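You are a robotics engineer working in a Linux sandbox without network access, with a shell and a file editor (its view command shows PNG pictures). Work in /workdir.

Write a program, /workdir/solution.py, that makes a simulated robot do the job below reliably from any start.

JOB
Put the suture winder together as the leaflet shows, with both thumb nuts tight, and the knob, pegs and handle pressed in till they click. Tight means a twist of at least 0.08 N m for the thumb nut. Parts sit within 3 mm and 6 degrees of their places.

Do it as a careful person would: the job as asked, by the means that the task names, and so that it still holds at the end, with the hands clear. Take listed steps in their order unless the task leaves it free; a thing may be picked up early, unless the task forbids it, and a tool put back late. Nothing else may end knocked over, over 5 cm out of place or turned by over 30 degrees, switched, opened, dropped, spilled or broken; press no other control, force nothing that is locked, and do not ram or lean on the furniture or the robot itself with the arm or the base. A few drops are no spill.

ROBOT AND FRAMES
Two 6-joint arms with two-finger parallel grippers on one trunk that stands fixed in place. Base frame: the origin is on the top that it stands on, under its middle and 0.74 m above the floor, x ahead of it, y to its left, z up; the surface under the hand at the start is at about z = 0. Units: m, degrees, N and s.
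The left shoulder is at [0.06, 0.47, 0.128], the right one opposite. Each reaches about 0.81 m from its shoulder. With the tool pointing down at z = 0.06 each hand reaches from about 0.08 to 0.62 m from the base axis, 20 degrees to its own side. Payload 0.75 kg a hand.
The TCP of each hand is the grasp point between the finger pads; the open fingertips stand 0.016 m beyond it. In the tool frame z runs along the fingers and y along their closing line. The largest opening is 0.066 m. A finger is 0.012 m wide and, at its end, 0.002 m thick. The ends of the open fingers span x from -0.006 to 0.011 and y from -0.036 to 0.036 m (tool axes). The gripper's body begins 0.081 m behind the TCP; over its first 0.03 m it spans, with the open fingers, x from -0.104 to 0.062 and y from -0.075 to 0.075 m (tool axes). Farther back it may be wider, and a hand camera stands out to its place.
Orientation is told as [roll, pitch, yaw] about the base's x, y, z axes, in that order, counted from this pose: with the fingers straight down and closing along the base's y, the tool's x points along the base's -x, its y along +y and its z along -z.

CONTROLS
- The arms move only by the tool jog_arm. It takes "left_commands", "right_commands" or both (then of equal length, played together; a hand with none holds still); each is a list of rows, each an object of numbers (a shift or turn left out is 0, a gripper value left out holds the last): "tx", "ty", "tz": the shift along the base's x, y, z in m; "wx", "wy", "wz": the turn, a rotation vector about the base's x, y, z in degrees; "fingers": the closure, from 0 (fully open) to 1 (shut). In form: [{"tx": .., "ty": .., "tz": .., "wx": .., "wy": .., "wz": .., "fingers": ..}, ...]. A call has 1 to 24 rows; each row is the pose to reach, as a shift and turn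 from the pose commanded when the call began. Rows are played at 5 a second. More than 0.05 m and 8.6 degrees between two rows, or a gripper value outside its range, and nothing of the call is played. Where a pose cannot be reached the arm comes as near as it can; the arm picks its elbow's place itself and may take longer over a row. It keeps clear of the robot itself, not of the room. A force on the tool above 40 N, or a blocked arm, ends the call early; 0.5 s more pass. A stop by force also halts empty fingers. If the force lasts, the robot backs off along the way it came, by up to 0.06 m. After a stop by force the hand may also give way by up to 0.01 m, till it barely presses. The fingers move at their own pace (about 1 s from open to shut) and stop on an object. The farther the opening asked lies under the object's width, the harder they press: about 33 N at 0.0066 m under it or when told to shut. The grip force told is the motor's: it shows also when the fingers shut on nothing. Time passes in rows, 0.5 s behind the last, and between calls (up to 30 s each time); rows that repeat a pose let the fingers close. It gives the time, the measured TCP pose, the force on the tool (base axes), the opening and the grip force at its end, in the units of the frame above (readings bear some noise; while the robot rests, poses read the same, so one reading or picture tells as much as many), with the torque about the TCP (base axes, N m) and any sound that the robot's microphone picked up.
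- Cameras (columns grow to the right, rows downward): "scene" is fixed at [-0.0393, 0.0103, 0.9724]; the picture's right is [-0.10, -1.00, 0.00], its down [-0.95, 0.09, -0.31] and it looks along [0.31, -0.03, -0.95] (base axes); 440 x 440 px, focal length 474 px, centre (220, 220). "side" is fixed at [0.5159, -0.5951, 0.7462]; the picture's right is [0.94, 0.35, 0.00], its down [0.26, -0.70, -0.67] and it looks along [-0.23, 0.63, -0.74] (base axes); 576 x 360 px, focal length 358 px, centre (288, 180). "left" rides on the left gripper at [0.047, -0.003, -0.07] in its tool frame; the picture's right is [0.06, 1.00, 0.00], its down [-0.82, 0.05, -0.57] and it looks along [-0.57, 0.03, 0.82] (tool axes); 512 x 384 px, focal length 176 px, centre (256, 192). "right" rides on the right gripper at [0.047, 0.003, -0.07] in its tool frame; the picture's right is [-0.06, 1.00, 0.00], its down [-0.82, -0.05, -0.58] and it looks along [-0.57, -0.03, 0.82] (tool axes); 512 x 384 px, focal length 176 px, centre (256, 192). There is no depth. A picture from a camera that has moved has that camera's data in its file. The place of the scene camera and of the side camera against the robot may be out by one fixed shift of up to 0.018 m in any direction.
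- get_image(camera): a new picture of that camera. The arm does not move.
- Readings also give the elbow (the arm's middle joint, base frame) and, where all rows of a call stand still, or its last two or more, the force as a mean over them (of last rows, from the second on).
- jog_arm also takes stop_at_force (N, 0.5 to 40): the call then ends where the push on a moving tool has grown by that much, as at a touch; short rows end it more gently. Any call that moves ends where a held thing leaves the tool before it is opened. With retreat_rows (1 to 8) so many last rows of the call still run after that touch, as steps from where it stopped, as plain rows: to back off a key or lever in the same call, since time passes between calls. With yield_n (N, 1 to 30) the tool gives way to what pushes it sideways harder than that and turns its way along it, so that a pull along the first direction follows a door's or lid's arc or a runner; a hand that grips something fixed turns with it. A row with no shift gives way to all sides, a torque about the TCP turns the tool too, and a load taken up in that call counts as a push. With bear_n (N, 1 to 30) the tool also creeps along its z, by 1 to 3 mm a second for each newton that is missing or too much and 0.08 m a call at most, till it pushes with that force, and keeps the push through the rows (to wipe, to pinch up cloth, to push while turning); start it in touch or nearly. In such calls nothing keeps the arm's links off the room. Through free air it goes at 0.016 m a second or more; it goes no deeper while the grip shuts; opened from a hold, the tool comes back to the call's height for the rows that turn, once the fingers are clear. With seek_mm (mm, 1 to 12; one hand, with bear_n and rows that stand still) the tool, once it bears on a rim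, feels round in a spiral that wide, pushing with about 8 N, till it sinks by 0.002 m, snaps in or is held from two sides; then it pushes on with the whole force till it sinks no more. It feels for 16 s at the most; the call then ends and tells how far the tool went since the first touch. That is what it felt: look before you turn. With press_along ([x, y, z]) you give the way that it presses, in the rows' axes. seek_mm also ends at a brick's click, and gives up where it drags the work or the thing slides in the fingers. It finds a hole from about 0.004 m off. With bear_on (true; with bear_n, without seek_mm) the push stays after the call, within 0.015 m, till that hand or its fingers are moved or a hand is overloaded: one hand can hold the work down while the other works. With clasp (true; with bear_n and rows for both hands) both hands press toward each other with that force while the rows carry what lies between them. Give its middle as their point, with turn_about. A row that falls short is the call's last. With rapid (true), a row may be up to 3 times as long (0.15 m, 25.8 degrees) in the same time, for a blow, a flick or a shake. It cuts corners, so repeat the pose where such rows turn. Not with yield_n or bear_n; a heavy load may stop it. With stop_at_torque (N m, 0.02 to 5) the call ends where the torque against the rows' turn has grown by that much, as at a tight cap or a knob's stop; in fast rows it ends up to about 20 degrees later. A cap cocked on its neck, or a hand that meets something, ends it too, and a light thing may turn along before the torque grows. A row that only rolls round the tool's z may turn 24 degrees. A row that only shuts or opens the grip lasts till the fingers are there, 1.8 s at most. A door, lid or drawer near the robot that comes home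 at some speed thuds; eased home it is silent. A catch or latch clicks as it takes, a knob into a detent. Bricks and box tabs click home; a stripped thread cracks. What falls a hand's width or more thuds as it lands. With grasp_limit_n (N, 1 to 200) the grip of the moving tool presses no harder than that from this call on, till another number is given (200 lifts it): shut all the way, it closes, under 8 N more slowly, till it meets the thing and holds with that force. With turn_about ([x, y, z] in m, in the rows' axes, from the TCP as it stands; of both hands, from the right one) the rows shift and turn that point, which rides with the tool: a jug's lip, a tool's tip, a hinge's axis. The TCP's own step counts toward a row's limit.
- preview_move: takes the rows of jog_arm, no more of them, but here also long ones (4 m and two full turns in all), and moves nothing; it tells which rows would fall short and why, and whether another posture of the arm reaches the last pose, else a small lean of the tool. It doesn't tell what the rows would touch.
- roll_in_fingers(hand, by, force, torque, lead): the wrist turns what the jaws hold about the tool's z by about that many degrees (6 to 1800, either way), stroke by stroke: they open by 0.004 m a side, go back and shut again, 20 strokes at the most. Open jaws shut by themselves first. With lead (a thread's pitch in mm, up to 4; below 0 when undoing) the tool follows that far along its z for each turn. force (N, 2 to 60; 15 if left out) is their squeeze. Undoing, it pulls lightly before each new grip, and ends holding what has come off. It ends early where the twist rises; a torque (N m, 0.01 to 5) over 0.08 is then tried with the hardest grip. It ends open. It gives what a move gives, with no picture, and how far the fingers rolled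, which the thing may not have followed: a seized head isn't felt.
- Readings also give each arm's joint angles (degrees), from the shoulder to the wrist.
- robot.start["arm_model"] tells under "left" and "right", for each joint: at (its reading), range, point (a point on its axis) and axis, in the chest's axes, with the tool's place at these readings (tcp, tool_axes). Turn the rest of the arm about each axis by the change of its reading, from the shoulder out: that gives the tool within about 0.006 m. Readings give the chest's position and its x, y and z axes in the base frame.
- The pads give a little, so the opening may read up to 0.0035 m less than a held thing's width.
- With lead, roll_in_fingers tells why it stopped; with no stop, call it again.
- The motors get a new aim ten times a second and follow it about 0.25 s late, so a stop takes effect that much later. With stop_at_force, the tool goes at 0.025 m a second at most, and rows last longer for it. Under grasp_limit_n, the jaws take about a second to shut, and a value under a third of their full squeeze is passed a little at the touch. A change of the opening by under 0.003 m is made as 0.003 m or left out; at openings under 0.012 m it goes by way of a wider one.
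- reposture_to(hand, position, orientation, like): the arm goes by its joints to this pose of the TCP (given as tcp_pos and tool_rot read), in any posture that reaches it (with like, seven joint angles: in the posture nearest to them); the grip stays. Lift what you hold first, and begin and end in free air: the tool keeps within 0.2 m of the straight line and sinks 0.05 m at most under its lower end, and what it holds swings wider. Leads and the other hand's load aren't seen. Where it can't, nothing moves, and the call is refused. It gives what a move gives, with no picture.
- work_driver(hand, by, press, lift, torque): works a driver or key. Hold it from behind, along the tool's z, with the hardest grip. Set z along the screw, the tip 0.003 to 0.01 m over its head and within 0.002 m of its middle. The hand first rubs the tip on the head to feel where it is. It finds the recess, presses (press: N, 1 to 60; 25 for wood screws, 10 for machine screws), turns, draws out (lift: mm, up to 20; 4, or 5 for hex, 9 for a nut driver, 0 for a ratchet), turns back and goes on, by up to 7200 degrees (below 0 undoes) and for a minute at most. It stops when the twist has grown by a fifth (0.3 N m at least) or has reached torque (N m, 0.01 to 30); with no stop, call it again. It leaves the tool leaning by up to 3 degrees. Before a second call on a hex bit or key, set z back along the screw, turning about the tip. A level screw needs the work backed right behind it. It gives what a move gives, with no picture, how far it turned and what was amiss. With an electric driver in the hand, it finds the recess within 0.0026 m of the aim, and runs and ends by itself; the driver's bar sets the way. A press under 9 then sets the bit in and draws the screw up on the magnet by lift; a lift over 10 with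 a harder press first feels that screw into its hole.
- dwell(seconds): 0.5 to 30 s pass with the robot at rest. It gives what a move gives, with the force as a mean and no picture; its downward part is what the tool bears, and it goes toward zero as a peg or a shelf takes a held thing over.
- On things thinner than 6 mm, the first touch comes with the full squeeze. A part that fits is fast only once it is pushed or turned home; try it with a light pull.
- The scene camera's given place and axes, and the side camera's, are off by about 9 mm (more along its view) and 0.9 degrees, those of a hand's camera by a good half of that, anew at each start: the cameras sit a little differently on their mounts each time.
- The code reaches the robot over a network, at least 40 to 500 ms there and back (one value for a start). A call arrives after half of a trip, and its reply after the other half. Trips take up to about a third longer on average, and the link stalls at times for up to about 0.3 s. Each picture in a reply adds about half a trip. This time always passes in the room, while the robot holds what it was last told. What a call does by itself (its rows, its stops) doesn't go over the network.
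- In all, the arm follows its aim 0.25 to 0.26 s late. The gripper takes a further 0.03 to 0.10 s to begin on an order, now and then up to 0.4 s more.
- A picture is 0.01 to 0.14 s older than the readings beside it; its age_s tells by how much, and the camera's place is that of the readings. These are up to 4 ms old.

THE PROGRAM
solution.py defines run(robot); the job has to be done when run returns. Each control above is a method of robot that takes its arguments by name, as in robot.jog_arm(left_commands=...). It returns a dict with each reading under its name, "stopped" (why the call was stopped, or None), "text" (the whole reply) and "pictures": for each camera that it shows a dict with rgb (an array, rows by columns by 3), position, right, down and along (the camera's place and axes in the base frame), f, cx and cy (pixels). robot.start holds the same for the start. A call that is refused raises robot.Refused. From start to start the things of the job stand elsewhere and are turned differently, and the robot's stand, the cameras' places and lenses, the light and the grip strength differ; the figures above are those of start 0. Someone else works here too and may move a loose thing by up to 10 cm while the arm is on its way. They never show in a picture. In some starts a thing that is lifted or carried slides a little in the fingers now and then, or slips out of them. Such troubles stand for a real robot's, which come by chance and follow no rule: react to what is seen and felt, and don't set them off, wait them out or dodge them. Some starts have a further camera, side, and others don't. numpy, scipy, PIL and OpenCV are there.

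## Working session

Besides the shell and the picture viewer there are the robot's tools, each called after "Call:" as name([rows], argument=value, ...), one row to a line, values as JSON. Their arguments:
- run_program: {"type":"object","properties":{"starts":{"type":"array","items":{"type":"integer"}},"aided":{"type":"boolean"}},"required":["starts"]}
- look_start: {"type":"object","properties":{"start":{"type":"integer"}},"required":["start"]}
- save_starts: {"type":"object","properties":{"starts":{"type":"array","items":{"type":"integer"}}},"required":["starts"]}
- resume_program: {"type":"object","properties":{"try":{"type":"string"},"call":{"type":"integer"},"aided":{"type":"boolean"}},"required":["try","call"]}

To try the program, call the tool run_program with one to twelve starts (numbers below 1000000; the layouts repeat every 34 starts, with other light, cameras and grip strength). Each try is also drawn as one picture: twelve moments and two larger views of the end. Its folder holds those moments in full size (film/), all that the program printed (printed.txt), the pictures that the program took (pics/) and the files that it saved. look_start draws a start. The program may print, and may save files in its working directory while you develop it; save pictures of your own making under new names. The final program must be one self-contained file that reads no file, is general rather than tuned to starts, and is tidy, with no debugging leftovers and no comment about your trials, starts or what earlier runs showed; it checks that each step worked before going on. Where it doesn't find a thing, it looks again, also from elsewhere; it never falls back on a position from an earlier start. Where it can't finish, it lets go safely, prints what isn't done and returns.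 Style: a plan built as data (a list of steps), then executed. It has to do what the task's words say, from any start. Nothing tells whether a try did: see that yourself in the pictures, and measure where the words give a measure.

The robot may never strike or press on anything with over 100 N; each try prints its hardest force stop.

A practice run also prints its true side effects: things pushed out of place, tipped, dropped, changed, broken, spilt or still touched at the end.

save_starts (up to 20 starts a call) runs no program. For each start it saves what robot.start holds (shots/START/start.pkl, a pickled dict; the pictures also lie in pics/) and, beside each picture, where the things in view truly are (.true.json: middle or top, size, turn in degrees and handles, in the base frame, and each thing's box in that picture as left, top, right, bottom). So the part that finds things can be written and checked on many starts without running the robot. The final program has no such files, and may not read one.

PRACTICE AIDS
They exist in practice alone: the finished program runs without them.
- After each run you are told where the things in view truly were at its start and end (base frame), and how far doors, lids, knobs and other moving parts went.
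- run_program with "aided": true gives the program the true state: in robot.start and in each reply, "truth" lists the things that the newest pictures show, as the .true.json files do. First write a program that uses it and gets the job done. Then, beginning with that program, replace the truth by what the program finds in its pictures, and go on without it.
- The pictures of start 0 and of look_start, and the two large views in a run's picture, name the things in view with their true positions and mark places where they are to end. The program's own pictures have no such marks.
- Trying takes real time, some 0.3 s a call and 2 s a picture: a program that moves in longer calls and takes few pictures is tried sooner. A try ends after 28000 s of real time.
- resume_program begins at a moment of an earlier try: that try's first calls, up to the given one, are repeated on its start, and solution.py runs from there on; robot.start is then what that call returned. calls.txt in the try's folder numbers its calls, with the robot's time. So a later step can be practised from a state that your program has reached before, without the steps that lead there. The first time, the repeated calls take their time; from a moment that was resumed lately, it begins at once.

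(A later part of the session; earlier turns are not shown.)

View /workdir/runs/034_start42/film.png

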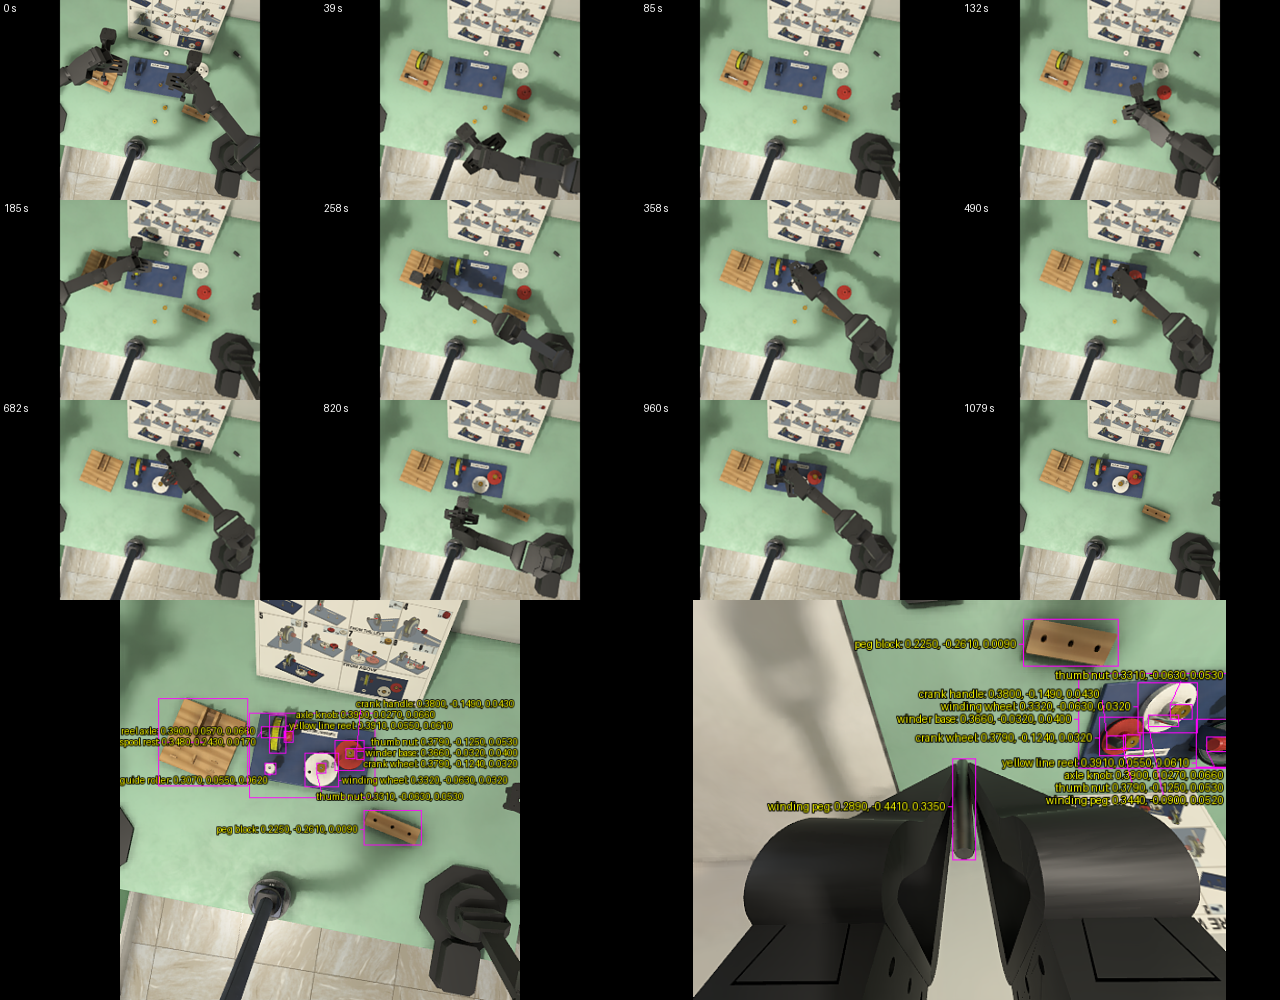

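```bash
cd /workdir && cat src/j_skill.py | sed -n 1,300p
```

```text
# ---------------------------------------------------------------- taking and leaving parts

HOVER, ROOMY, TIGHT_SPOT = 0.012, (7 * MM, 0.045), (4 * MM, 0.024)
AT_REST = spread_of((1, 1, 0.3), (0.3, 0.3, 1.5))
IN_FINGERS = spread_of((0.7, 0.1, 0.7), (0.3, 1, 0.5))
PUSHED = spread_of((1.2, 0.1, 1.2), (0.3, 6, 0.5))
REVERSIBLE = ("roller", "nut", "peg")


def nearest_turn(kind, frame, wanted):
    """Of the poses in which the part looks as at frame, the one that is turned least against `wanted`."""
    relative = frame[:3, :3].T @ wanted[:3, :3]
    angle = np.arctan2(relative[1, 0] - relative[0, 1], relative[0, 0] + relative[1, 1])
    step = 2 * np.pi / len(TURNS[kind]) if len(TURNS[kind]) < 3 else 1e-6
    return frame @ pose(rotation=rz(step * np.round(angle / step)))


class Hands:
    def __init__(self, world):
        self.world, self.things, self.arms, self.eyes = world, world.things, list(world.arms.values()), Eyes(world)

    def site(self, thing, frame, slack, away):
        obstacles = {arm: self.world.obstacles(arm, [thing], PARKED[arm.partner.hand]) for arm in self.arms}
        return Site(thing.kind, frame, obstacles, slack, away)

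    def glance(self, arm):
        """Takes a picture and checks how the part lies in the fingers; gives the landmarks seen in place too."""
        shot, landmarks = self.eyes.glance(arm)
        if arm.held:
            self.world.track(shot, arm.held, IN_FINGERS)
            log("   in hand", self.world.shares, difference(arm.held.local, self.planned) / U6, [t.name for t in landmarks])
        return shot, landmarks

    def reach(self, thing, stance, fitted=False):
        """Brings the open fingers from where they hover to round a part, looking twice on the way."""
        arm, grip = stance.arm, stance.grip
        for share in (0.35, 0):
            shot, landmarks = self.glance(arm)
            found = self.world.track(shot, thing, AT_REST)
            log("   reach", self.world.shares, [t.name for t in landmarks])
            if not arm.partner.held and LOOKS[thing.kind].twin < 360 and self.world.turn_round(shot, thing):
                raise Trouble(f"the {thing.name} lies the other way round")
            confirmed = thing.parent in landmarks if thing.kind == "peg" else thing.letdowns_at(thing.frame()) > 1
            if not (found or confirmed or (fitted and landmarks)):
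                raise Trouble(f"the {thing.name} isn't where it was seen")
            goal = nearest_turn(thing.kind, thing.frame(), stance.tool @ grip.hold) @ inverse(grip.hold)
            arm.slide(shifted(goal, share * stance.away), 0.01, 0.002 if share == 0 else np.inf)

    def close(self, thing, stance):
        arm = stance.arm
        arm.set_fingers(0)
        log("   closed", arm.opening / MM, arm.reply[arm.hand + "_finger_force"])
        if not -4 * MM < arm.opening - stance.grip.width < 1.5 * MM:
            raise Trouble(f"the fingers didn't shut squarely on the {thing.name}")

    def hold(self, thing, stance):
        """Shuts the fingers on a part, which goes with the hand from then on."""
        arm, grip = stance.arm, stance.grip
        self.close(thing, stance)
        local = inverse(arm.frame()) @ nearest_turn(thing.kind, thing.frame(), arm.frame() @ grip.hold)
        hold = shifted(grip.hold, (local[:3, 3] - grip.hold[:3, 3]) * [1, 0, 1])
        thing.put(arm, arm.frame() @ hold, spread_of((1, 0.3, 1), (1.2, 1.2, 1.2)))
        arm.held, arm.held_width = thing, grip.width
        self.planned = grip.hold  # dev

    def take(self, thing, stance):
        self.world.bring(stance.arm, stance.hover(), stance.opening)
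        self.reach(thing, stance)
        self.hold(thing, stance)

    def pick_up(self, thing, stance):
        nest = thing.parent
        self.take(thing, stance)
        stance.arm.slide(shifted(stance.arm.frame(), 0.035 * EZ), 0.008)
        if nest:
            nest.loosen(0.2 * ON_TABLE)
        self.glance(stance.arm)

    def stance_at(self, site, thing):
        """How the arm that holds a part can bring it to a site, as it now lies in the fingers."""
        arm = thing.parent
        if arm not in site.obstacles:
            return NO_STANCE
        return site.best(arm, Grip(thing.local, arm.held_width))

    def tool_for(self, thing, frame):
        return nearest_turn(thing.kind, frame, thing.frame()) @ inverse(thing.local)

    def back_off(self, arm):
        """Opens the fingers a little and draws them back."""
        if arm.held:
            arm.release()
        arm.set_fingers(min(arm.opening + 9 * MM, FULL_OPENING))
        tool = arm.frame()
        ways = [shifted(tool, length * way) for length in (0.04, 0.025) for way in (-tool[:3, 2], EZ)]
        arm.slide(next((goal for goal in ways if leeway(backward(arm.hand, goal)) > 0), ways[-1]), 0.01)

    def perches(self, thing):
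        """Sites on free parts of the table where a part can be left and taken anew."""
        points = np.vstack([other.points()[::7, :2] for other in self.world.known() if other is not thing])
        feet = np.array(list(SHOULDERS.values()))[:, :2]
        rim = ConvexHull(np.vstack([points, feet])).equations
        spots = np.mgrid[-0.2:0.6:0.015, -0.4:0.4:0.015].reshape(2, -1).T
        room = np.min([cKDTree(points).query(spots)[0], norm_of(spots) - 0.06, cdist(spots, feet).min(1) - 0.12,
                       -(spots @ rim[:, :2].T + rim[:, 2]).max(1) + 0.03], 0) - thing.shape.radius
        merit = np.where(room > 0.012, room.clip(0, 0.07) - 0.2 * cdist(spots, feet).max(1), -np.inf)
        lies = resting(thing.kind)
        lies = shifted(lies, -carry(lies, thing.shape.middle) * [1, 1, 0])
        obstacles = self.site(thing, lies, *ROOMY).obstacles
        for _ in range(10):
            if np.isinf(merit.max()):
                return
            spot = spots[merit.argmax()]
            merit[norm_of(spots - spot) < 0.08] = -np.inf
            for spin in spins(30 if lies[2, 2] < 0.5 else 60 if thing.kind in KEY_HOLES else 360):
                yield Site(thing.kind, pose((*spot, 0)) @ spin @ lies, obstacles, 6 * MM, 0.04 * EZ)

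    def put_down(self, thing, target=None):
        """Leaves the held part on the table, if need be so that it can be taken to a target from there."""
        cost, stance, perches = np.inf, None, list(self.perches(thing))
        lasts = target.stances(GRIPS[thing.kind]) if target else []
        for gap in (0.0025, 0.006, 0.012):
            for perch in perches if stance is None else ():
                there = self.stance_at(perch.raised(gap), thing)
                if there.cost < cost:
                    total = there.cost + (min(perch.match(lasts, cost - there.cost)[0], 50) if lasts else 0)
                    if total < cost:
                        cost, stance, frame, drop = total, there, perch.frame, gap - 0.0045
        log("   put down", cost)
        if stance is None:
            raise Trouble(f"there is no place to put the {thing.name} down")
        arm = stance.arm
        self.world.bring(arm, stance.hover())
        self.glance(arm)
        tool = self.tool_for(thing, frame)
        arm.slide(shifted(tool, (drop + 0.01) * EZ), 0.01)
        arm.slide(shifted(tool, drop * EZ), 0.004, learn=False)
        frame = nearest_turn(thing.kind, frame, thing.frame())
        self.back_off(arm)
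        thing.put(None, frame, ON_TABLE)
        thing.ends_known = True

    def first_stance(self, thing, target):
        """How to take a part for a target, and whether it must be left on the table and taken anew on the way."""
        frames = [thing.frame()]
        if thing.kind in REVERSIBLE and frames[0][2, 2] < 0.5:
            frames.append(frames[0] @ pose(2 * thing.shape.middle, rx(np.pi)))
        best, lasts = (np.inf, None, False, None), target.stances(GRIPS[thing.kind])
        onward = functools.cache(lambda: sorted(((perch.match(lasts)[0] + 2.5, perch) for perch in self.perches(thing)),
                                                key=lambda entry: entry[0]))
        for (handicap, room), frame in itertools.product(((0, ROOMY), (1.5, TIGHT_SPOT)), frames):
            source = self.site(thing, frame, *room)
            cost, first, _ = source.match(lasts, best[0] - handicap)
            if first:
                best = (cost + handicap, first, False, frame)
            if best[0] > handicap + 3.5:
                firsts = source.stances(GRIPS[thing.kind] + SPARE_GRIPS[thing.kind] * bool(handicap))
                for further, perch in onward():
                    cost, _, first = perch.match(firsts, best[0] - handicap - further if further < np.inf else 0)
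                    if first:
                        best = (cost + handicap + further, first, True, frame)
        _, first, detour, frame = best
        log("   plan", best[0], first and first.arm.hand, "detour" * detour)
        if first is None:
            raise Trouble(f"no hand can take the {thing.name} from where it lies to its place")
        if frame is not frames[0]:
            thing.put(thing.parent, frame, AT_REST)
        return first, detour

    def fetch(self, thing, target):
        """Takes a part and gives the stance in which it comes to the target."""
        for _ in range(4):
            detour = False
            if not isinstance(thing.parent, Arm):
                thing.letdowns.append(thing.middle())
                first, detour = self.first_stance(thing, target)
                self.pick_up(thing, first)
                thing.letdowns.clear()
            last = self.stance_at(target, thing)
            if not detour and last.cost < 12:
                return last
            self.put_down(thing, target)
            self.eyes.locate(thing)
        raise Trouble(f"no hand can bring the {thing.name} to its place")


# ---------------------------------------------------------------- fitting parts

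@dataclass(frozen=True, eq=False)
class Seat:
    """Where a part belongs, in the axes of the thing that takes it; its way there from the first touch; and how
    much of that way is left when it has slid as far as it goes without force."""
    host: str
    frame: np.ndarray
    stroke: np.ndarray
    left: float


def seat(host, place, stroke, left=0.0, rotation=np.eye(3)):
    return Seat(host, at_mm(*place, rotation), np.array(stroke) * MM, left * MM)


SEATS = {
    "reel": seat("base", (CHEEKS[0] - 10.5, CHEEKS[1], 60), (0, 0, -65), 1, ry(90 * DEG)),
    "axle": seat("base", (CHEEKS[0] - CHEEK_FACE + 53, *CHEEKS[1:]), (53, 0, 0), 0, ry(-90 * DEG)),
    "knob": seat("base", (CHEEKS[0] + CHEEK_FACE + 0.9, *CHEEKS[1:]), (-15, 0, 0), 2.5, ry(90 * DEG)),
    "roller": seat("base", (*POST, 52), (0, 0, -26), 1),
    "winding wheel": seat("base", (*STUDS[0], 18), (0, 0, -39.7), 1),
    "crank wheel": seat("base", (*STUDS[1], 18), (0, 0, -39.7), 1),
    "first nut": seat("base", (*STUDS[0], 46.7), (0, 0, -11), 6),
    "second nut": seat("base", (*STUDS[1], 46.7), (0, 0, -11), 6),
    "handle": seat("crank wheel", (HANDLE_CIRCLE, 0, 3), (0, 0, -10), 4.5),
    "first peg": seat("winding wheel", (PEG_CIRCLE, 0, 3), (0, 0, -10), 4.5),
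    "second peg": seat("winding wheel", (-PEG_CIRCLE, 0, 3), (0, 0, -10), 4.5),
}
TRIES = 7
PITCH, TIGHT = 1 * MM, 0.125


class Fitter(Hands):
    def home(self, thing):
        """A part's place and its stroke, in the robot's axes."""
        host = self.things[SEATS[thing.name].host].frame()
        return host @ SEATS[thing.name].frame, host[:3, :3] @ SEATS[thing.name].stroke

    def home_site(self, thing):
        frame, stroke = self.home(thing)
        return self.site(thing, frame, 2.5 * MM, -stroke - HOVER * unit(stroke))

    def progress(self, thing):
        """How far a part is short of its place along the stroke, and how far its leading end is off to the side."""
        frame, stroke = self.home(thing)
        off = frame[:3, 3] - thing.frame()[:3, 3]
        short = off @ unit(stroke)
        return short, norm(off - short * unit(stroke))

    def engaged(self, thing):
        (frame, stroke), (short, aside) = self.home(thing), self.progress(thing)
        lean = angle_between(frame[:3, 2], thing.frame()[:3, 2])
        aside /= 2 if isinstance(thing.parent, Arm) else 1
        return -0.006 < short < norm(stroke) - 0.002 and aside < 0.0045 and min(lean, np.pi - lean) < 12 * DEG

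    def seated(self, thing):
        frame, seat = self.home(thing)[0], SEATS[thing.name]
        twist = norm(difference(nearest_turn(thing.kind, frame, thing.frame()), thing.frame())[3:])
        log("   seated?", np.array(self.progress(thing)) / MM, twist / DEG)
        return (self.engaged(thing) and self.progress(thing)[0] < seat.left + 0.0045
                and (thing.kind not in KEY_HOLES or twist < 5 * DEG))

    def fix(self, thing):
        """Takes a part to be in its place for good."""
        frame = self.home(thing)[0]
        if thing.kind in KEY_HOLES:
            frame = pose(frame[:3, 3], rz(heading(thing.frame()[:3, 0])))
        thing.put(self.things[SEATS[thing.name].host], frame, spread_of(0.3, (0.2, 0.2, 2)))

    def clicks(self):
        return sum(arm.clicks for arm in self.arms)

    def line_up(self, thing):
        arm, host = thing.parent, self.things[SEATS[thing.name].host]
        for gap in (0.007, 0.002):
            shot, landmarks = self.glance(arm)
            if host.name != "base":
                landmarks += [self.world.track(shot, host, spread_of(0.1, (0.05, 0.05, 2))) and self.things["base"]]
            if self.things["base"] not in landmarks and "base" in self.eyes.moved(shot):
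                raise Trouble("the base isn't where it was seen")
            frame, stroke = self.home(thing)
            arm.slide(shifted(self.tool_for(thing, frame), -stroke - gap * unit(stroke)), 0.005,
                      0.0015 if gap < 0.005 else np.inf)

    def feed(self, thing, last_tool):
        """Slides the held part along its stroke as far as it goes without force; False if it sticks before."""
        arm, way, left = thing.parent, unit(self.home(thing)[1]), SEATS[thing.name].left
        short, heard, stalls, steer = self.progress(thing)[0], self.clicks(), 0, np.zeros(3)
        while short > left - 0.002 and self.clicks() == heard:
            goal = max(short - 0.005, left - 0.004) - (0, 0.002, 0.001, 0.003)[stalls]
            arm.slide(shifted(last_tool, steer - goal * way), 0.0025, learn=False)
            before, short = short, self.progress(thing)[0]
            state(self, thing, "   feed")
            stalls = 0 if before - short > 0.25 * (before - goal) else stalls + 1
            if stalls and short < left + 0.003 and (stalls > 1 or arm.force[2] > 9):
                return True
            if stalls > 3:
                return False
            astray = (last_tool @ thing.local - thing.frame())[:3, 3]
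            steer = (0.7 * steer + 0.6 * (astray - way * (astray @ way))).clip(-0.002, 0.002)
        return True

    def seek(self, thing, force):
        """Lets the hand feel round for the hole and push on."""
        arm = thing.parent
        arm.act("jog_arm", bear_n=force, seek_mm=4, press_along=unit(self.home(thing)[1]).tolist(),
                **{arm.hand + "_commands": [{"tx": 0}] * 2})
        thing.loosen(PUSHED)
        said(arm.reply); state(self, thing, "   seek")  # dev

    def slide_in(self, thing):
```

```bash
cd /workdir && cat src/j_skill.py | sed -n 300,561p; cat src/k_plan.py
```

```text
    def slide_in(self, thing):
        arm, way, heard = thing.parent, unit(self.home(thing)[1]), self.clicks()
        last_tool = shifted(arm.frame(), self.progress(thing)[0] * way)
        if not self.engaged(thing):
            self.line_up(thing)
            last_tool = self.tool_for(thing, self.home(thing)[0])
        for _ in range(2):
            if self.feed(thing, last_tool):
                return
            self.glance(arm)
            if self.progress(thing)[0] < SEATS[thing.name].left + 0.002:
                return
            self.seek(thing, 8)
            self.glance(arm)
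            if self.clicks() > heard:
                return
            if not self.engaged(thing):
                break
            last_tool = shifted(arm.frame(), self.progress(thing)[0] * way)
            if SEATS[thing.name].host == "base":
                last_tool = self.tool_for(thing, self.home(thing)[0])
        if not (self.engaged(thing) and self.feed(thing, last_tool)):
            raise Trouble(f"the {thing.name} sticks")

    def press(self, thing, backer=None):
        """Pushes the held part ever harder, against the backing hand if there is one, till it clicks."""
        way, point, heard = unit(self.home(thing)[1]), thing.middle(), self.clicks()
        pushes = {thing.parent: way, backer: -way} if backer else {thing.parent: way}
        tools, short = {arm: arm.frame() for arm in pushes}, self.progress(thing)[0]
        for force in range(4, 45, 4):
            gone = {thing.parent: min(short - self.progress(thing)[0], 0.008) + 0.0015, backer: 0.0005}
            goals = {arm: arm.leaning(shifted(tools[arm], gone[arm] * push), push) + arm.give(force * push, point)
                     for arm, push in pushes.items()}
            if backer and force > 4 and norm(backer.force) > 22:
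                goals[backer] = backer.aim
            stopped = jog_together({arm: np.linspace(arm.aim, goal, 4)[[1, 2, 3, 3]] for arm, goal in goals.items()})
            state(self, thing, f"   press {force} {self.clicks()}")
            astray = self.progress(thing)[0] < -0.005 or self.progress(thing)[1] > 0.012
            if self.clicks() > heard or stopped or astray or norm(thing.parent.force) > 36:
                break
        jog_together({arm: np.linspace(arm.aim, arm.eased(), 3)[1:] for arm in pushes})
        if self.clicks() == heard:
            raise Trouble(f"the {thing.name} doesn't click")

    def square_up(self, thing):
        """Turns a wheel to stand as the leaflet shows it, by the part that has just been pressed into it."""
        arm, wheel = thing.parent, self.things[SEATS[thing.name].host]
        wanted = nearest_turn(wheel.kind, self.home(wheel)[0], wheel.frame())
        self.glance(arm)
        angle = wrap(heading(SEATS[thing.name].frame[:3, 3]) - heading(carry(inverse(wanted), thing.frame()[:3, 3])))
        log("   square up", angle / DEG)
        if abs(angle) > 1.5 * DEG:
            swings = wanted @ pose(rotation=rz(np.linspace(0, angle, 6)[1:])) @ inverse(wanted)
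            arm.follow(backward(arm.hand, swings @ arm.frame()), 0.003, learn=False)
        wheel.put(wheel.parent, wanted, spread_of(0.3, (0.2, 0.2, 3)))

    def bracing(self, thing, backed):
        """The stance in which one hand backs a part, and the site at which the other presses the thing onto it."""
        heads = self.site(backed, backed.frame(), 4 * MM, 0.035).stances(GRIPS[backed.kind])
        source, options = self.site(thing, thing.frame(), *ROOMY), []
        for arm in self.arms:
            for back in [back for back in heads if back.arm is arm.partner][:5]:
                target = self.home_site(thing)
                target.obstacles = {arm: self.world.obstacles(arm, [thing], backward(back.arm.hand, back.tool))}
                if lasts := target.stances(GRIPS[thing.kind]):
                    direct = self.stance_at(target, thing).cost if thing.parent in self.arms else source.match(lasts)[0]
                    options.append((back.cost + min(lasts[0].cost + 4, direct), back, target))
        cost, back, target = min(options, key=lambda option: option[0], default=(np.inf, None, None))
        log("   bracing", cost, back and back.arm.hand)
        if cost == np.inf:
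            raise Trouble(f"the hands can't get at both ends of the {backed.name}")
        return back, target

    def grasp_engaged(self, thing, target):
        """Takes hold of a part that is already on its way in."""
        lasts = Site(thing.kind, target.frame, target.obstacles, 2.5 * MM, 0.0).stances(GRIPS[thing.kind])
        first = Site(thing.kind, thing.frame(), target.obstacles, 4 * MM, 0.03).match(lasts)[1]
        if first is None:
            raise Trouble(f"no hand can get at the {thing.name}")
        self.take(thing, first)

    def attempt(self, thing, clicks, backed):
        back, target = self.bracing(thing, backed) if backed else (None, self.home_site(thing))
        if self.engaged(thing) and not isinstance(thing.parent, Arm):
            self.grasp_engaged(thing, target)
        else:
            stance = self.fetch(thing, target)
            self.world.bring(stance.arm, stance.hover())
        arm = thing.parent
        if back:
            self.world.travel(back.arm, back.hover(), back.opening)
            self.reach(backed, back, fitted=True)
            self.close(backed, back)
        heard = self.clicks()
        self.slide_in(thing)
        if clicks and self.clicks() == heard:
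            self.press(thing, back and back.arm)
        if SEATS[thing.name].host in KEY_HOLES:
            self.square_up(thing)
        if thing.kind in KEY_HOLES:
            self.glance(arm)
            turned = nearest_turn(thing.kind, self.home(thing)[0], thing.frame())
            arm.slide(pose(thing.frame()[:3, 3], turned[:3, :3]) @ inverse(thing.local), learn=False)
        self.back_off(arm)
        if back:
            self.back_off(back.arm)
        return self.world.track(self.glance(arm)[0], thing, AT_REST)

    def recover(self, thing, clicked):
        """Gets the hands clear after a mishap; a part that is still held stays in the hand unless it has clicked."""
        for arm in self.arms:
            if arm.held and clicked:
                self.back_off(arm)
            elif arm.held and self.progress(thing)[1] < 0.02:
                stroke = self.home(thing)[1]
                out = norm(stroke) + HOVER - self.progress(thing)[0]
                arm.slide(shifted(arm.frame(), -max(out, 0.002) * unit(stroke)), 0.005, learn=False)
            elif not arm.held and arm.frame()[2, 3] < 0.17:
                self.back_off(arm)

    def excuse(self, thing, trouble, clicked=False):
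        """Tells of a mishap and gets clear of it."""
        print(f"Mishap with the {thing.name}: {trouble}.")
        try:
            self.recover(thing, clicked)
        except Trouble as further:
            print(f"And then: {further}.")

    def mount(self, name, clicks=False, backed=None):
        """Puts a part in its place, trying again after mishaps."""
        thing, heard, seen, mishaps = self.things[name], self.clicks(), False, 0
        for number in range(TRIES):
            try:
                if isinstance(thing.parent, Arm) and mishaps % 2 == 0:
                    self.put_down(thing)
                    self.eyes.locate(self.things["base"])
                clicked = clicks and self.clicks() > heard
                if not clicked and SEATS[name].host in KEY_HOLES:
                    self.eyes.find_holes(self.things[SEATS[name].host])
                if not (seen or clicked or isinstance(thing.parent, Arm)):
                    frame, stroke = self.home(thing)
                    self.eyes.locate(thing, [shifted(frame, -share * stroke) for share in (0.1, 0.55)] * bool(number))
                if clicked or (not clicks and not isinstance(thing.parent, Arm) and self.seated(thing)):
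                    return self.fix(thing)
                seen = self.attempt(thing, clicks, self.things.get(backed)) and self.seated(thing)
            except Trouble as trouble:
                self.excuse(thing, trouble, clicks and self.clicks() > heard)
                seen, mishaps = False, mishaps + 1
        raise Trouble(f"the {name} won't go into its place")

    def screwing(self, nut):
        """A stance over a nut, as upright as can be, and the span through which the last joint can turn there."""
        site, options = self.site(nut, nut.frame(), 5 * MM, 0.025), []
        rolls = np.linspace(LOWEST[5], HIGHEST[5], 85)[2:-5]
        for arm, (tilt, grip) in itertools.product(self.arms, SCREWING.items()):
            if (stance := site.best(arm, grip)).cost < np.inf:
                posture = backward(arm.hand, stance.tool)
                balls = arm_balls(arm.hand, np.c_[np.tile(posture[:5], (len(rolls), 1)), rolls], BODY_BALLS)
                free = (site.obstacles[arm].gaps(*balls) > 6 * MM) & (abs(tilt * np.sin(rolls - posture[5])) < 4.5)
                span = max((list(run) for fits, run in itertools.groupby(range(len(rolls)), free.__getitem__) if fits),
                           key=len, default=[0])
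                if len(span) > 6:
                    options.append((stance.cost + 16 / len(span) + abs(tilt) / 8, stance, *rolls[span][[0, -1]]))
        if not options:
            raise Trouble(f"no hand has room to turn the {nut.name}")
        _, stance, first, last = min(options, key=lambda option: option[0])
        log("   screwing", stance and stance.arm.hand, first / DEG, last / DEG, np.arccos(-stance.tool[2, 2]) / DEG)
        return stance, first, last

    def gauge(self, nut, arm):
        """Looks how high a nut is on its stud; if that can't be made out, takes it to be at the thread's start."""
        nut.put(self.things["base"], shifted(self.home(nut)[0], 0.003 * EZ), spread_of((0.3, 0.3, 4), 0.3))
        seen = self.world.measure(self.glance(arm)[0], nut)
        log("   gauge", seen, self.progress(nut)[0] / MM, tru(self.world, nut.name))
        return self.progress(nut)[0] if seen else SEATS[nut.name].left

    def round_nut(self, nut, stance, height):
        """Centres the open fingers on a nut that is some way up its stud."""
        arm = stance.arm
        rotation = align(arm.frame()[:3, 2], stance.tool[:3, 2]) @ arm.frame()[:3, :3]
        middle = self.home(nut)[0][:3, 3] + (7.5 * MM + max(height, 0.001)) * EZ
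        tool = pose(middle - rotation @ NUT_MIDDLE, rotation)
        if norm(difference(tool, arm.frame())[:3]) > 1.5 * MM:
            arm.slide(tool, 0.008, 1.5 * MM)

    def firm(self, arm):
        """Turns on by a few degrees; whether the twist holds at well over what is asked for."""
        twists = []
        for _ in range(5):
            arm.roll(2.5 * DEG)
            twists.append(arm.twist)
            log("   firm", twists[-1], (arm.aim - arm.joints)[5] / DEG, arm.force, arm.opening / MM)
            if sum(twist > TIGHT for twist in twists) == 2:
                return True
        return False

    def stroke(self, nut, stance, angle, step):
        """Turns a gripped nut by an angle, or till the twist rises; whether it is tight then."""
        arm, parts = stance.arm, int(np.ceil(angle / min(165 * DEG, 15 * step)))
        for _ in range(parts):
            stopped = arm.roll(angle / parts, step, stop_at_torque=0.08)
            if arm.opening < 0.8 * stance.grip.width:
                raise Trouble(f"the fingers slid off the {nut.name}")
            if stopped or arm.twist > 0.8 * TIGHT:
                return self.firm(arm)
        return False

    def spin_down(self, nut, stance, first, last):
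        """Turns a nut stroke by stroke; whether it gets tight by the time that it must be down."""
        arm = stance.arm
        height = self.gauge(nut, arm)
        while height > -0.003:
            arm.roll(first - arm.posture()[5])
            self.round_nut(nut, stance, height)
            self.close(nut, stance)
            tight = self.stroke(nut, stance, last - first, (20 if height > 0.0023 else 7) * DEG)
            height -= PITCH * max(arm.posture()[5] - first, 0.3 * (last - first)) / (2 * np.pi)
            log("   stroke", height / MM, tight)
            arm.set_fingers(stance.opening)
            if tight and height > 0.0025:
                raise Trouble(f"the {nut.name} jams before it is down")
            if tight:
                return True
        return False

    def restart(self, nut, stance):
        """Lifts a nut that has slid past the start of the thread and lowers it till it catches."""
        arm = stance.arm
        height = self.gauge(nut, arm)
        self.round_nut(nut, stance, height)
        self.close(nut, stance)
        nut.put(arm, nut.frame(), IN_FINGERS)
        arm.held, arm.held_width = nut, stance.grip.width
        arm.slide(shifted(arm.frame(), (SEATS[nut.name].left + 0.002 - height) * EZ), 0.003, 0.0015, learn=False)
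        self.slide_in(nut)
        arm.release()
        arm.set_fingers(stance.opening)

    def screw(self, nut):
        stance, first, last = self.screwing(nut)
        arm = stance.arm
        self.world.bring(arm, stance.hover(), stance.opening)
        self.round_nut(nut, stance, self.gauge(nut, arm) + 0.014)
        for _ in range(3):
            if self.spin_down(nut, stance, first, last):
                return self.back_off(arm)
            self.restart(nut, stance)
        raise Trouble(f"the {nut.name} turns without getting tight")

    def tighten(self, name):
        """Screws a nut down till it is tight, trying again after mishaps."""
        nut = self.things[name]
        for number in range(4):
            try:
                if number:
                    self.eyes.locate(self.things["base"])
                    self.mount(name)
                self.screw(nut)
                return self.fix(nut)
            except Trouble as trouble:
                self.excuse(nut, trouble)
        raise Trouble(f"the {name} won't get tight")


# ---------------------------------------------------------------- the plan

# The leaflet's steps in order: what is done, to which part, and how.
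PLAN = (
    ("mount", "reel", {}),
    ("mount", "axle", {}),
    ("mount", "knob", {"clicks": True, "backed": "axle"}),
    ("mount", "roller", {}),
    ("mount", "winding wheel", {}),
    ("mount", "crank wheel", {}),
    ("mount", "first nut", {}),
    ("tighten", "first nut", {}),
    ("mount", "second nut", {}),
    ("tighten", "second nut", {}),
    ("mount", "handle", {"clicks": True}),
    ("mount", "first peg", {"clicks": True}),
    ("mount", "second peg", {"clicks": True}),
)


def let_go(fitter):
    """Sets down whatever is still held and takes both hands clear."""
    moves = [(arm, fitter.put_down, arm.held) for arm in fitter.arms if arm.held]
    moves += [(arm, fitter.world.park, arm) for arm in fitter.arms]
    for arm, move, subject in moves:
        try:
            move(subject)
        except (Trouble, ValueError) as trouble:
            print(f"The {arm.hand} hand isn't clear: {trouble}.")


def run(robot):
    fitter, to_do = Fitter(World(robot)), list(PLAN)
    try:
        fitter.eyes.look_round()
        while to_do:
            action, name, options = to_do[0]
            getattr(fitter, action)(name, **options)
            print(f"Done: {action} the {name}.")
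            to_do.pop(0)
    except (Trouble, ValueError) as trouble:
        print(f"Giving up: {trouble}.")
        print("Not done: " + ", ".join(f"{action} the {name}" for action, name, _ in to_do) + ".")
    let_go(fitter)
```

```bash
cd /workdir && cat src/h3_eyes.py; cat src/h_world.py
```

```text
# ---------------------------------------------------------------- looking about

# Points on the left half of the table (x, y) and the way the camera faces there; the right arm mirrors them.
SWEEPS = (((0.52, 0.27, 0), (0.3, 0.27, 0), (0.08, 0.25, 0), (0.15, 0.02, -90), (0.42, 0.02, -90)),
          ((0.45, 0.42, 60), (0.3, 0.1, 180), (0.0, 0.2, -150), (-0.17, 0.3, -130), (-0.15, 0.1, -120)))
BASE_VIEWS = ((-90, 0), (0, 30), (170, 15), (60, 30))
SURVEY_RANGE, BASE_RANGE, CLOSE_RANGE = 0.42, 0.25, 0.16


class Eyes:
    def __init__(self, world):
        self.world, self.things, self.arms = world, world.things, list(world.arms.values())

    def view(self, arm, point, distance, facing=None, lean=15):
        """A list with the picture of a point from some distance; empty if the arm can't get there."""
        facing = None if facing is None else facing * SIDES[arm.hand] * DEG
        posture = self.world.viewpoint(arm, point, distance, facing, lean * DEG)
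        if posture is None:
            return []
        try:
            self.world.bring(arm, posture, None if arm.held else FULL_OPENING)
        except Trouble as trouble:
            print(f"Skipping a view: {trouble}.")
            return []
        return [self.world.shoot(arm)]

    def sweep(self, spots):
        return [shot for arm in self.arms for x, y, facing in spots
                for shot in self.view(arm, np.array([x, y * SIDES[arm.hand], 0]), SURVEY_RANGE, facing, 0)]

    def close_view(self, point, distance=CLOSE_RANGE, **options):
        for arm in sorted(self.arms, key=lambda arm: norm(point - SHOULDERS[arm.hand])):
            if shots := self.view(arm, point, distance, **options):
                return shots
        return []

    def search(self, shots, names):
        """Looks for things in some pictures; gives the names of those that aren't there."""
        finder = Finder(self.world, shots, [self.things[name] for name in names])
        return [name for name in names if not finder.find(self.things[name])]

    def look_round(self):
        """Finds the base, calibrates both arms on it, and finds everything else."""
        world, base = self.world, self.things["base"]
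        for arm in self.arms:
            tool = arm.frame()
            outward = (tool[:3, 3] - SHOULDERS[arm.hand]) * [1, 1, 0]
            high = SHOULDERS[arm.hand] + min(norm(outward), 0.38) * unit(outward) + 0.21 * EZ
            arm.take_aim(backward(arm.hand, pose(high, tool[:3, :3])))
        shots, sweeps = self.sweep(SWEEPS[0]), list(SWEEPS[1:])

        def insist(names):
            while (names := self.search(shots, names)) and sweeps:
                shots.extend(self.sweep(sweeps.pop()))
            return names

        if insist(["base"]):
            raise Trouble("the base is nowhere to be seen")
        Finder(world, shots, [base]).calibrate()
        insist(["leaflet"])
        shots += [shot for arm in self.arms for facing, lean in BASE_VIEWS
                  for shot in self.view(arm, base.middle(), BASE_RANGE, facing, lean)]
        if len(Finder(world, shots, [base]).calibrate()) < len(self.arms):
            raise Trouble("the hand cameras can't make out the base")
        for name in insist([name for name in THINGS if name != "base"]):
            print(f"The {name} hasn't been seen yet.")
        self.find_pegs()

    def find_pegs(self):
        """The pegs are thin and mirror what is round them, so their block gets a closer look."""
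        block = self.things["block"]
        shots = [shot for facing in (-90, 0) * block.known
                 for shot in self.close_view(block.middle() + 0.03 * EZ, 0.19, facing=facing)]
        for shot in shots:
            self.world.track(shot, block, 0.2 * ON_TABLE)
        self.search(shots, [name for name, kind in THINGS.items() if kind == "peg"])

    def glance(self, arm):
        """Takes a picture and checks the calibration on the landmarks in it; gives those that are in place too."""
        shot = self.world.shoot(arm)
        landmarks = [self.things[name] for name in LANDMARKS if self.things[name].known]
        return shot, [thing for thing in landmarks if self.world.track(shot, thing, 0 * ON_TABLE, ON_TABLE)]

    def moved(self, shot):
        """Names of the large things that fill a good part of a picture and don't lie on its edges."""
        names = []
        for thing in (self.things[name] for name in (*LANDMARKS, "leaflet") if self.things[name].known):
            found = self.world.outline_fit(shot, thing)
            if found.points > 80 and found.share < 0.3:
                names.append(thing.name)
        return names

    def find_holes(self, wheel):
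        """Looks from two sides how a wheel on its stud is turned."""
        shots = [shot for facing in (-90, 30) for shot in self.close_view(wheel.middle(), facing=facing, lean=0)]
        if any("base" in self.moved(shot) for shot in shots):
            self.locate(self.things["base"])
        elif shots:
            finder = Finder(self.world, shots, [wheel])
            frame = nearest_turn(wheel.kind, finder.keyed(wheel, wheel.frame(), finder.scans), wheel.frame())
            log("   holes", difference(frame, wheel.frame())[5] / DEG)
            wheel.put(wheel.parent, frame, spread_of(0.3, (0.2, 0.2, 4)))
            finder.refine(wheel, finder.scans)

    def look_at(self, thing):
        """A close picture of where a thing is believed to be, from another side each time."""
        facing, thing.looks = 110 * thing.looks if thing.looks else None, thing.looks + 1
        shots = self.close_view(thing.middle().clip(None, [1, 1, 0.07]), max(CLOSE_RANGE, 1.5 * thing.shape.radius),
                                facing=facing)
        for shot in shots:
            if names := self.moved(shot):
                self.search(shots, names)
        return shots

    def locate(self, thing, places=()):
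        """Makes sure where a thing is: looks closely where it was, then round that spot, then all over."""
        def round_spot(distance, lean):
            spot = thing.middle() * [1, 1, 0]
            return [shot for facing in (-90, 90) * thing.known
                    for shot in self.close_view(spot, distance, facing=facing, lean=lean)]

        wider = [functools.partial(round_spot, 0.25, 15), functools.partial(round_spot, 0.36, 0)]
        wider += [functools.partial(self.sweep, spots) for spots in SWEEPS]
        hosts, shots = [self.things[NESTS[thing.kind][0]]] if thing.kind in NESTS else [], []
        for _ in range(4):
            if thing.known:
                aimed, close = thing.middle(), self.look_at(thing)
                shots += close
                if close and Finder(self.world, close, [thing]).find(thing, places):
                    if norm(thing.middle() - aimed) < 0.05:
                        return
                    continue
            while wider:
                shots += wider.pop(0)()
                self.search(shots, [host.name for host in hosts])
                if Finder(self.world, shots, [thing]).find(thing, places):
                    break
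            else:
                break
        thing.letdowns.clear()
        raise Trouble(f"the {thing.name} is nowhere to be seen")


# ---------------------------------------------------------------- looking

THINGS = {"base": "base", "leaflet": "leaflet", "rest": "rest", "block": "block", "reel": "reel", "axle": "axle",
          "knob": "knob", "roller": "roller", "winding wheel": "winding wheel", "crank wheel": "crank wheel",
          "first nut": "nut", "second nut": "nut", "handle": "handle", "first peg": "peg", "second peg": "peg"}
PARKED = {hand: backward(hand, at_mm(300, 440 * side, 330, TOOL_DOWN)) for hand, side in SIDES.items()}
FIXTURES = Shape(lathe("mask", [(58, 0), (58, 25), (40, 70), (26, 90), (26, 900)])
                 + [solid for x, y, _ in SHOULDERS.values() for solid in
                    lathe("mask", [(105, 0), (105, 40), (80, 80), (70, 190)], (x / MM, y / MM, 0))
                    + box("mask", (x / MM - 200, x / MM), (y / MM - 70, y / MM + 70), (0, 80))])
SWEEP = np.array([1, 1, 1, 0.5, 0.5, 0.3])
LANDMARKS = ("base", "rest", "block")
ON_TABLE = spread_of((3, 3, 0.15), (0.05, 0.05, 3))


@dataclass(eq=False)
class Shot:
    """A hand camera's picture with the arm's state when it was taken."""
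    arm: Arm
    picture: Picture
    joints: np.ndarray
    opening: float
    robot_parts: list

    def fresh(self):
        return self.joints is self.arm.joints

    def posture(self):
        return self.joints + self.arm.errors.angles + self.fresh() * self.arm.play.angles

    def frame(self):
        return forward(self.arm.hand, self.posture()) @ self.arm.camera.local

    def motion(self, point):
        arm, out = self.arm, np.zeros((6, len(self.arm.belief.covariance)))
        out[:, arm.errors.slot] = jacobian(arm.hand, self.posture(), point)
        out[:, arm.play.slot] = self.fresh() * out[:, arm.errors.slot]
        out[:, arm.camera.slot] = arm.camera.own_motion(point, forward(arm.hand, self.posture()))
        return out

    def noise(self, thing):
        """What a fit may be off by; a thing's distance is only as good as the model's size."""
        noise = spread_of(0.1, 0.05) if self.fresh() else spread_of(0.7, 0.12)
        ray = carry(inverse(self.frame()), thing.middle()) * 0.2 * MM / thing.shape.radius
        return noise + np.pad(np.outer(ray, ray), (0, 3))


def shortest_way(lengths, passable):
    """The stops on the shortest way from stop 0 to stop 1; a link is only checked when a way needs it."""
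    passable = functools.cache(passable)
    for _ in range(1200):
        before, way = dijkstra(lengths, indices=0, return_predecessors=True)[1], [1]
        while way[-1] > 0:
            way.append(int(before[way[-1]]))
        if way[-1] < 0:
            break
        blocked = [link for link in zip(way, way[1:]) if not passable(*sorted(link))]
        if not blocked:
            return way[-2::-1]
        for link in blocked:
            lengths[link] = lengths[link[::-1]] = 0
    return []


class World:
    def __init__(self, robot):
        self.robot, self.belief = robot, Belief()
        self.arms = {hand: Arm(robot, hand, self.belief) for hand in SIDES}
        self.things = {name: Thing(self.belief, name, kind) for name, kind in THINGS.items()}
        for arm, partner in itertools.permutations(self.arms.values()):
            arm.partner = partner

    def known(self):
        return [thing for thing in self.things.values() if thing.known]

    def bodies(self, shot, without=()):
        """Everything that is expected in a picture, in the camera's frame."""
        things = [(thing.shape, thing.frame()) for thing in self.known() if thing not in without]
        view = inverse(shot.frame())
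        return ([(SHAPES["table"], view), (fingers_at(shot.opening), inverse(shot.arm.camera.local))]
                + [(shape, view @ frame) for shape, frame in shot.robot_parts + things])

    def robot_parts(self, arm):
        """What an arm's camera may see of the robot, apart from its own fingers."""
        other = arm.partner
        balls = [np.c_[arm_balls(other.hand, other.posture(), BODY_BALLS[::3] + [0, 0, 0, 0.008])],
                 np.c_[arm_balls(arm.hand, arm.posture(), np.zeros((0, 4)))][:-3]]
        return [(Balls(np.vstack(balls)), np.eye(4)), (FIXTURES, np.eye(4)), (fingers_at(other.opening), other.frame())]

    def shoot(self, arm):
        picture = Picture(self.robot.get_image(camera=arm.hand)["pictures"][arm.hand])
        arm.moved_to(backward(arm.hand, picture.told @ inverse(arm.told_mount)))
        shot = Shot(arm, picture, arm.joints, arm.opening, self.robot_parts(arm))
        pixels = np.mgrid[8:picture.size[0]:12, 8:picture.size[1]:12].reshape(2, -1).T
        depth, paint = cast(self.bodies(shot), picture.rays(pixels))
        colours = picture.smooth[pixels[:, 1], pixels[:, 0]][(paint == PAINT["table"]) & (depth < 0.6)]
        colours = colours[(abs(hue(colours) - PAINT_MEAN[PAINT["table"]]) < [0.8, 0.17, 0.17]).all(1)]
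        if len(colours) > 60:
            arm.gains = TABLE_COLOUR / np.median(colours[colours[:, 1] >= np.median(colours[:, 1])], axis=0)
        picture.balance(arm.gains)
        return shot

    def outline_fit(self, shot, thing, guess=None):
        """Fits a thing's outline to the picture, near where it is believed to be or near a guess."""
        view = inverse(shot.frame())
        start, doubt = view @ thing.frame(), self.belief.doubt(thing, shot) + shot.noise(thing)
        if guess is not None:
            start, doubt = view @ guess, spread_of((4, 4, 10), 3)
        found = fit(shot.picture, thing.shape, start, doubt, self.bodies(shot, [thing]))
        found.pull += found.information @ difference(start, view @ thing.frame())
        return found

    def believe(self, shot, thing, found, least_share=0.5):
        if found.share >= least_share:
            self.belief.update(thing, shot, found, shot.noise(thing))
        return found.share >= least_share

    def measure(self, shot, thing):
        """Believes what a picture shows of a thing if its outline lies well on the edges."""
        return self.believe(shot, thing, self.outline_fit(shot, thing))

    def track(self, shot, thing, doubt, far_doubt=None):
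        """Measures a thing that may have shifted by about `doubt` or, if that fits much better, by far more."""
        thing.loosen(doubt)
        found = self.outline_fit(shot, thing)
        self.shares = round(found.share, 2)  # dev
        if found.points > 12 and found.share < 0.8:
            covariance = self.belief.covariance.copy()
            thing.loosen(15 * doubt if far_doubt is None else far_doubt)
            far = self.outline_fit(shot, thing)
            self.shares = (round(found.share, 2), round(far.share, 2))  # dev
            if far.share > max(found.share + 0.15, 0.55 if far_doubt is None else 0.7):
                log("   shifted", thing.name, self.shares, difference(far.frame, found.frame) / U6)
                return self.believe(shot, thing, far)
            self.belief.covariance = covariance
        return self.believe(shot, thing, found)

    def turn_round(self, shot, thing):
        """Believes a lying part to be the other way round if its outline fits clearly better so; tells if it is."""
        frame = thing.frame()
        pivot = pose(carry(frame, np.array(LOOKS[thing.kind].anchor) * MM))
        turned = pivot @ pose(rotation=rz(np.pi)) @ inverse(pivot) @ frame
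        shares = [self.outline_fit(shot, thing, guess).share for guess in (frame, turned)]
        log("   ends", np.array(shares))
        if abs(frame[2, 2]) < 0.5 and shares[1] > max(shares[0] + 0.12, 0.7):
            thing.put(None, turned, ON_TABLE)
            thing.ends_known = True
            return True
        return False

    def measure_fingers(self, shot):
        arm = shot.arm
        found = fit(shot.picture, fingers_at(shot.opening), inverse(arm.camera.local),
                    self.belief.doubt(arm.fingers, arm.camera), [])
        if found.share < 0.8:
            return False
        self.belief.update(arm.fingers, arm.camera, found)
        return True

    # ------------------------------------------------------------ getting about

    def obstacles(self, arm, without=(), other_at=None):
        """What an arm must keep clear of; as long as the leaflet isn't found, that is all under its height."""
        points = [thing.points() for thing in self.known() if thing not in without and thing is not arm.held]
        if not self.things["leaflet"].known:
            roof = np.mgrid[-0.5:0.8:0.02, -0.7:0.7:0.02, 0.275:0.28].reshape(3, -1).T
            points.append(roof[norm_of(roof - SHOULDERS[arm.hand]) > 0.33])
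        other = arm.partner
        middles, radii = arm_balls(other.hand, other.posture() if other_at is None else other_at, other.balls())
        small = radii < 0.011
        return Obstacles(np.vstack(points + [middles[small]]), np.c_[middles, radii + 0.012][~small])

    def route(self, arm, goal, obstacles, opening, room):
        """Postures that take the arm to goal with room to spare: the shortest way over a map of possible stops."""
        start, balls = arm.posture(), arm.balls(opening)

        def gaps(postures):
            return obstacles.gaps(*arm_balls(arm.hand, postures, balls), far=0.03)

        ends, end_tools = gaps(np.array([start, goal])), forward(arm.hand, np.array([start, goal]))

        def spare(postures):
            """Near the ends of the way there need be no more room than at the ends."""
            apart = cdist(forward(arm.hand, postures)[:, :3, 3], end_tools[:, :3, 3])
            return gaps(postures) - np.minimum(room, (np.minimum(0.6 * ends, ends - 0.001) + 0.15 * apart).min(1))

        def free(a, b):
            way = np.linspace(a, b, 2 + int(abs((b - a) * SWEEP).max() / (1.5 * DEG)))
            return all(spare(way[::stride]).min() >= 0 for stride in (6, 1))

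        if free(start, goal):
            return [goal]
        chance, stops = np.random.default_rng(len(arm.trail)), arm.trail[-30:]
        for tool, posture in zip(end_tools, (start, goal)):
            ways = np.vstack([EZ, -tool[:3, 2], 0.6 * (rz(np.arange(6) * 60 * DEG) @ [1, 0, 1])])
            stops += list(backward(arm.hand, shifted(tool, np.vstack([0.05 * ways, 0.12 * ways[:2]]))))
            stops += list(posture + np.outer((8, 18, 32, 50), [0, -1, 0.15, 0, 0.3, 0]) * DEG)
        stops += [np.r_[waist, np.radians([-8, elbow, 0, wrist, roll])] for waist in np.linspace(start[0], goal[0], 5)
                  for elbow, wrist in ((78, 100), (55, 118)) for roll in (-90, 0, 90)]
        for count in (0, 60, 300):
            stops += list(start + chance.random((count, 1)) * (goal - start) + chance.normal(size=(count, 6)) * 0.35)
            places = np.array([stop for stop in stops if leeway(stop) > 0] + [start])
            places = np.vstack([start, goal, places[spare(places) >= 0]])
            if way := shortest_way(cdist(places * SWEEP, places * SWEEP) + 0.05, lambda a, b: free(*places[[a, b]])):
                return places[way]
        return None

    def travel(self, arm, goal, opening=None):
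        """Takes the arm to a posture by a free way."""
        for attempt in range(3):
            widest, obstacles = max(arm.opening, opening or 0), self.obstacles(arm)
            ways = (self.route(arm, goal, obstacles, widest, room) for room in (0.022, 0.012))
            way = next((way for way in ways if way is not None), None)
            if way is None:
                raise Trouble(f"there is no free way for the {arm.hand} arm")
            arm.trail += list(way)
            try:
                return arm.follow(way, (0.03 if arm.held else 0.045) / (1 + attempt), opening)
            except Stopped:
                if attempt == 2:
                    raise

    def park(self, arm):
        if abs(PARKED[arm.hand] - arm.posture()).max() > 5 * DEG:
            self.travel(arm, PARKED[arm.hand])

    def bring(self, arm, goal, opening=None):
        """Takes an arm to a posture with the other one out of its way."""
        self.park(arm.partner)
        self.travel(arm, goal, opening)

    def viewpoint(self, arm, point, distance, facing=None, lean=0.0):
        """A free posture from which the hand's camera sees a point, looking along `facing` if it can."""
        turns = rz(np.radians(np.arange(0, 360, 20)))
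        leans = np.radians([0, 15, 30, 45])
        rotations = (turns[:, None, None] @ ry(leans)[:, None] @ turns.swapaxes(1, 2)[:, None, None]
                     @ turns @ TOOL_DOWN)
        rotations, tilts = rotations.reshape(-1, 3, 3), np.tile(np.repeat(leans, len(turns)), len(turns))
        sight = arm.camera.local[:3, 3] + distance * unit([-0.2, 0, 1])
        postures = backward(arm.hand, pose(point - rotations @ sight, rotations))
        if facing is None:
            costs = 0.2 * abs(postures - arm.posture()).sum(1)
        else:
            costs = np.linalg.norm(rotations[:, :2, 0] + [np.cos(facing), np.sin(facing)], axis=1)
        costs = costs + 2 * abs(tilts - lean)
        usable = np.flatnonzero(leeway(postures) > 4 * DEG)
        obstacles = self.obstacles(arm, other_at=PARKED[arm.partner.hand])
        order = usable[np.argsort(costs[usable])]
        for first in range(0, min(len(order), 240), 12):
            batch = postures[order[first:first + 12]]
            free = obstacles.gaps(*arm_balls(arm.hand, batch, arm.balls(FULL_OPENING)), far=0.03) > 0.02
            if free.any():
                return batch[free][0]
        return None
```

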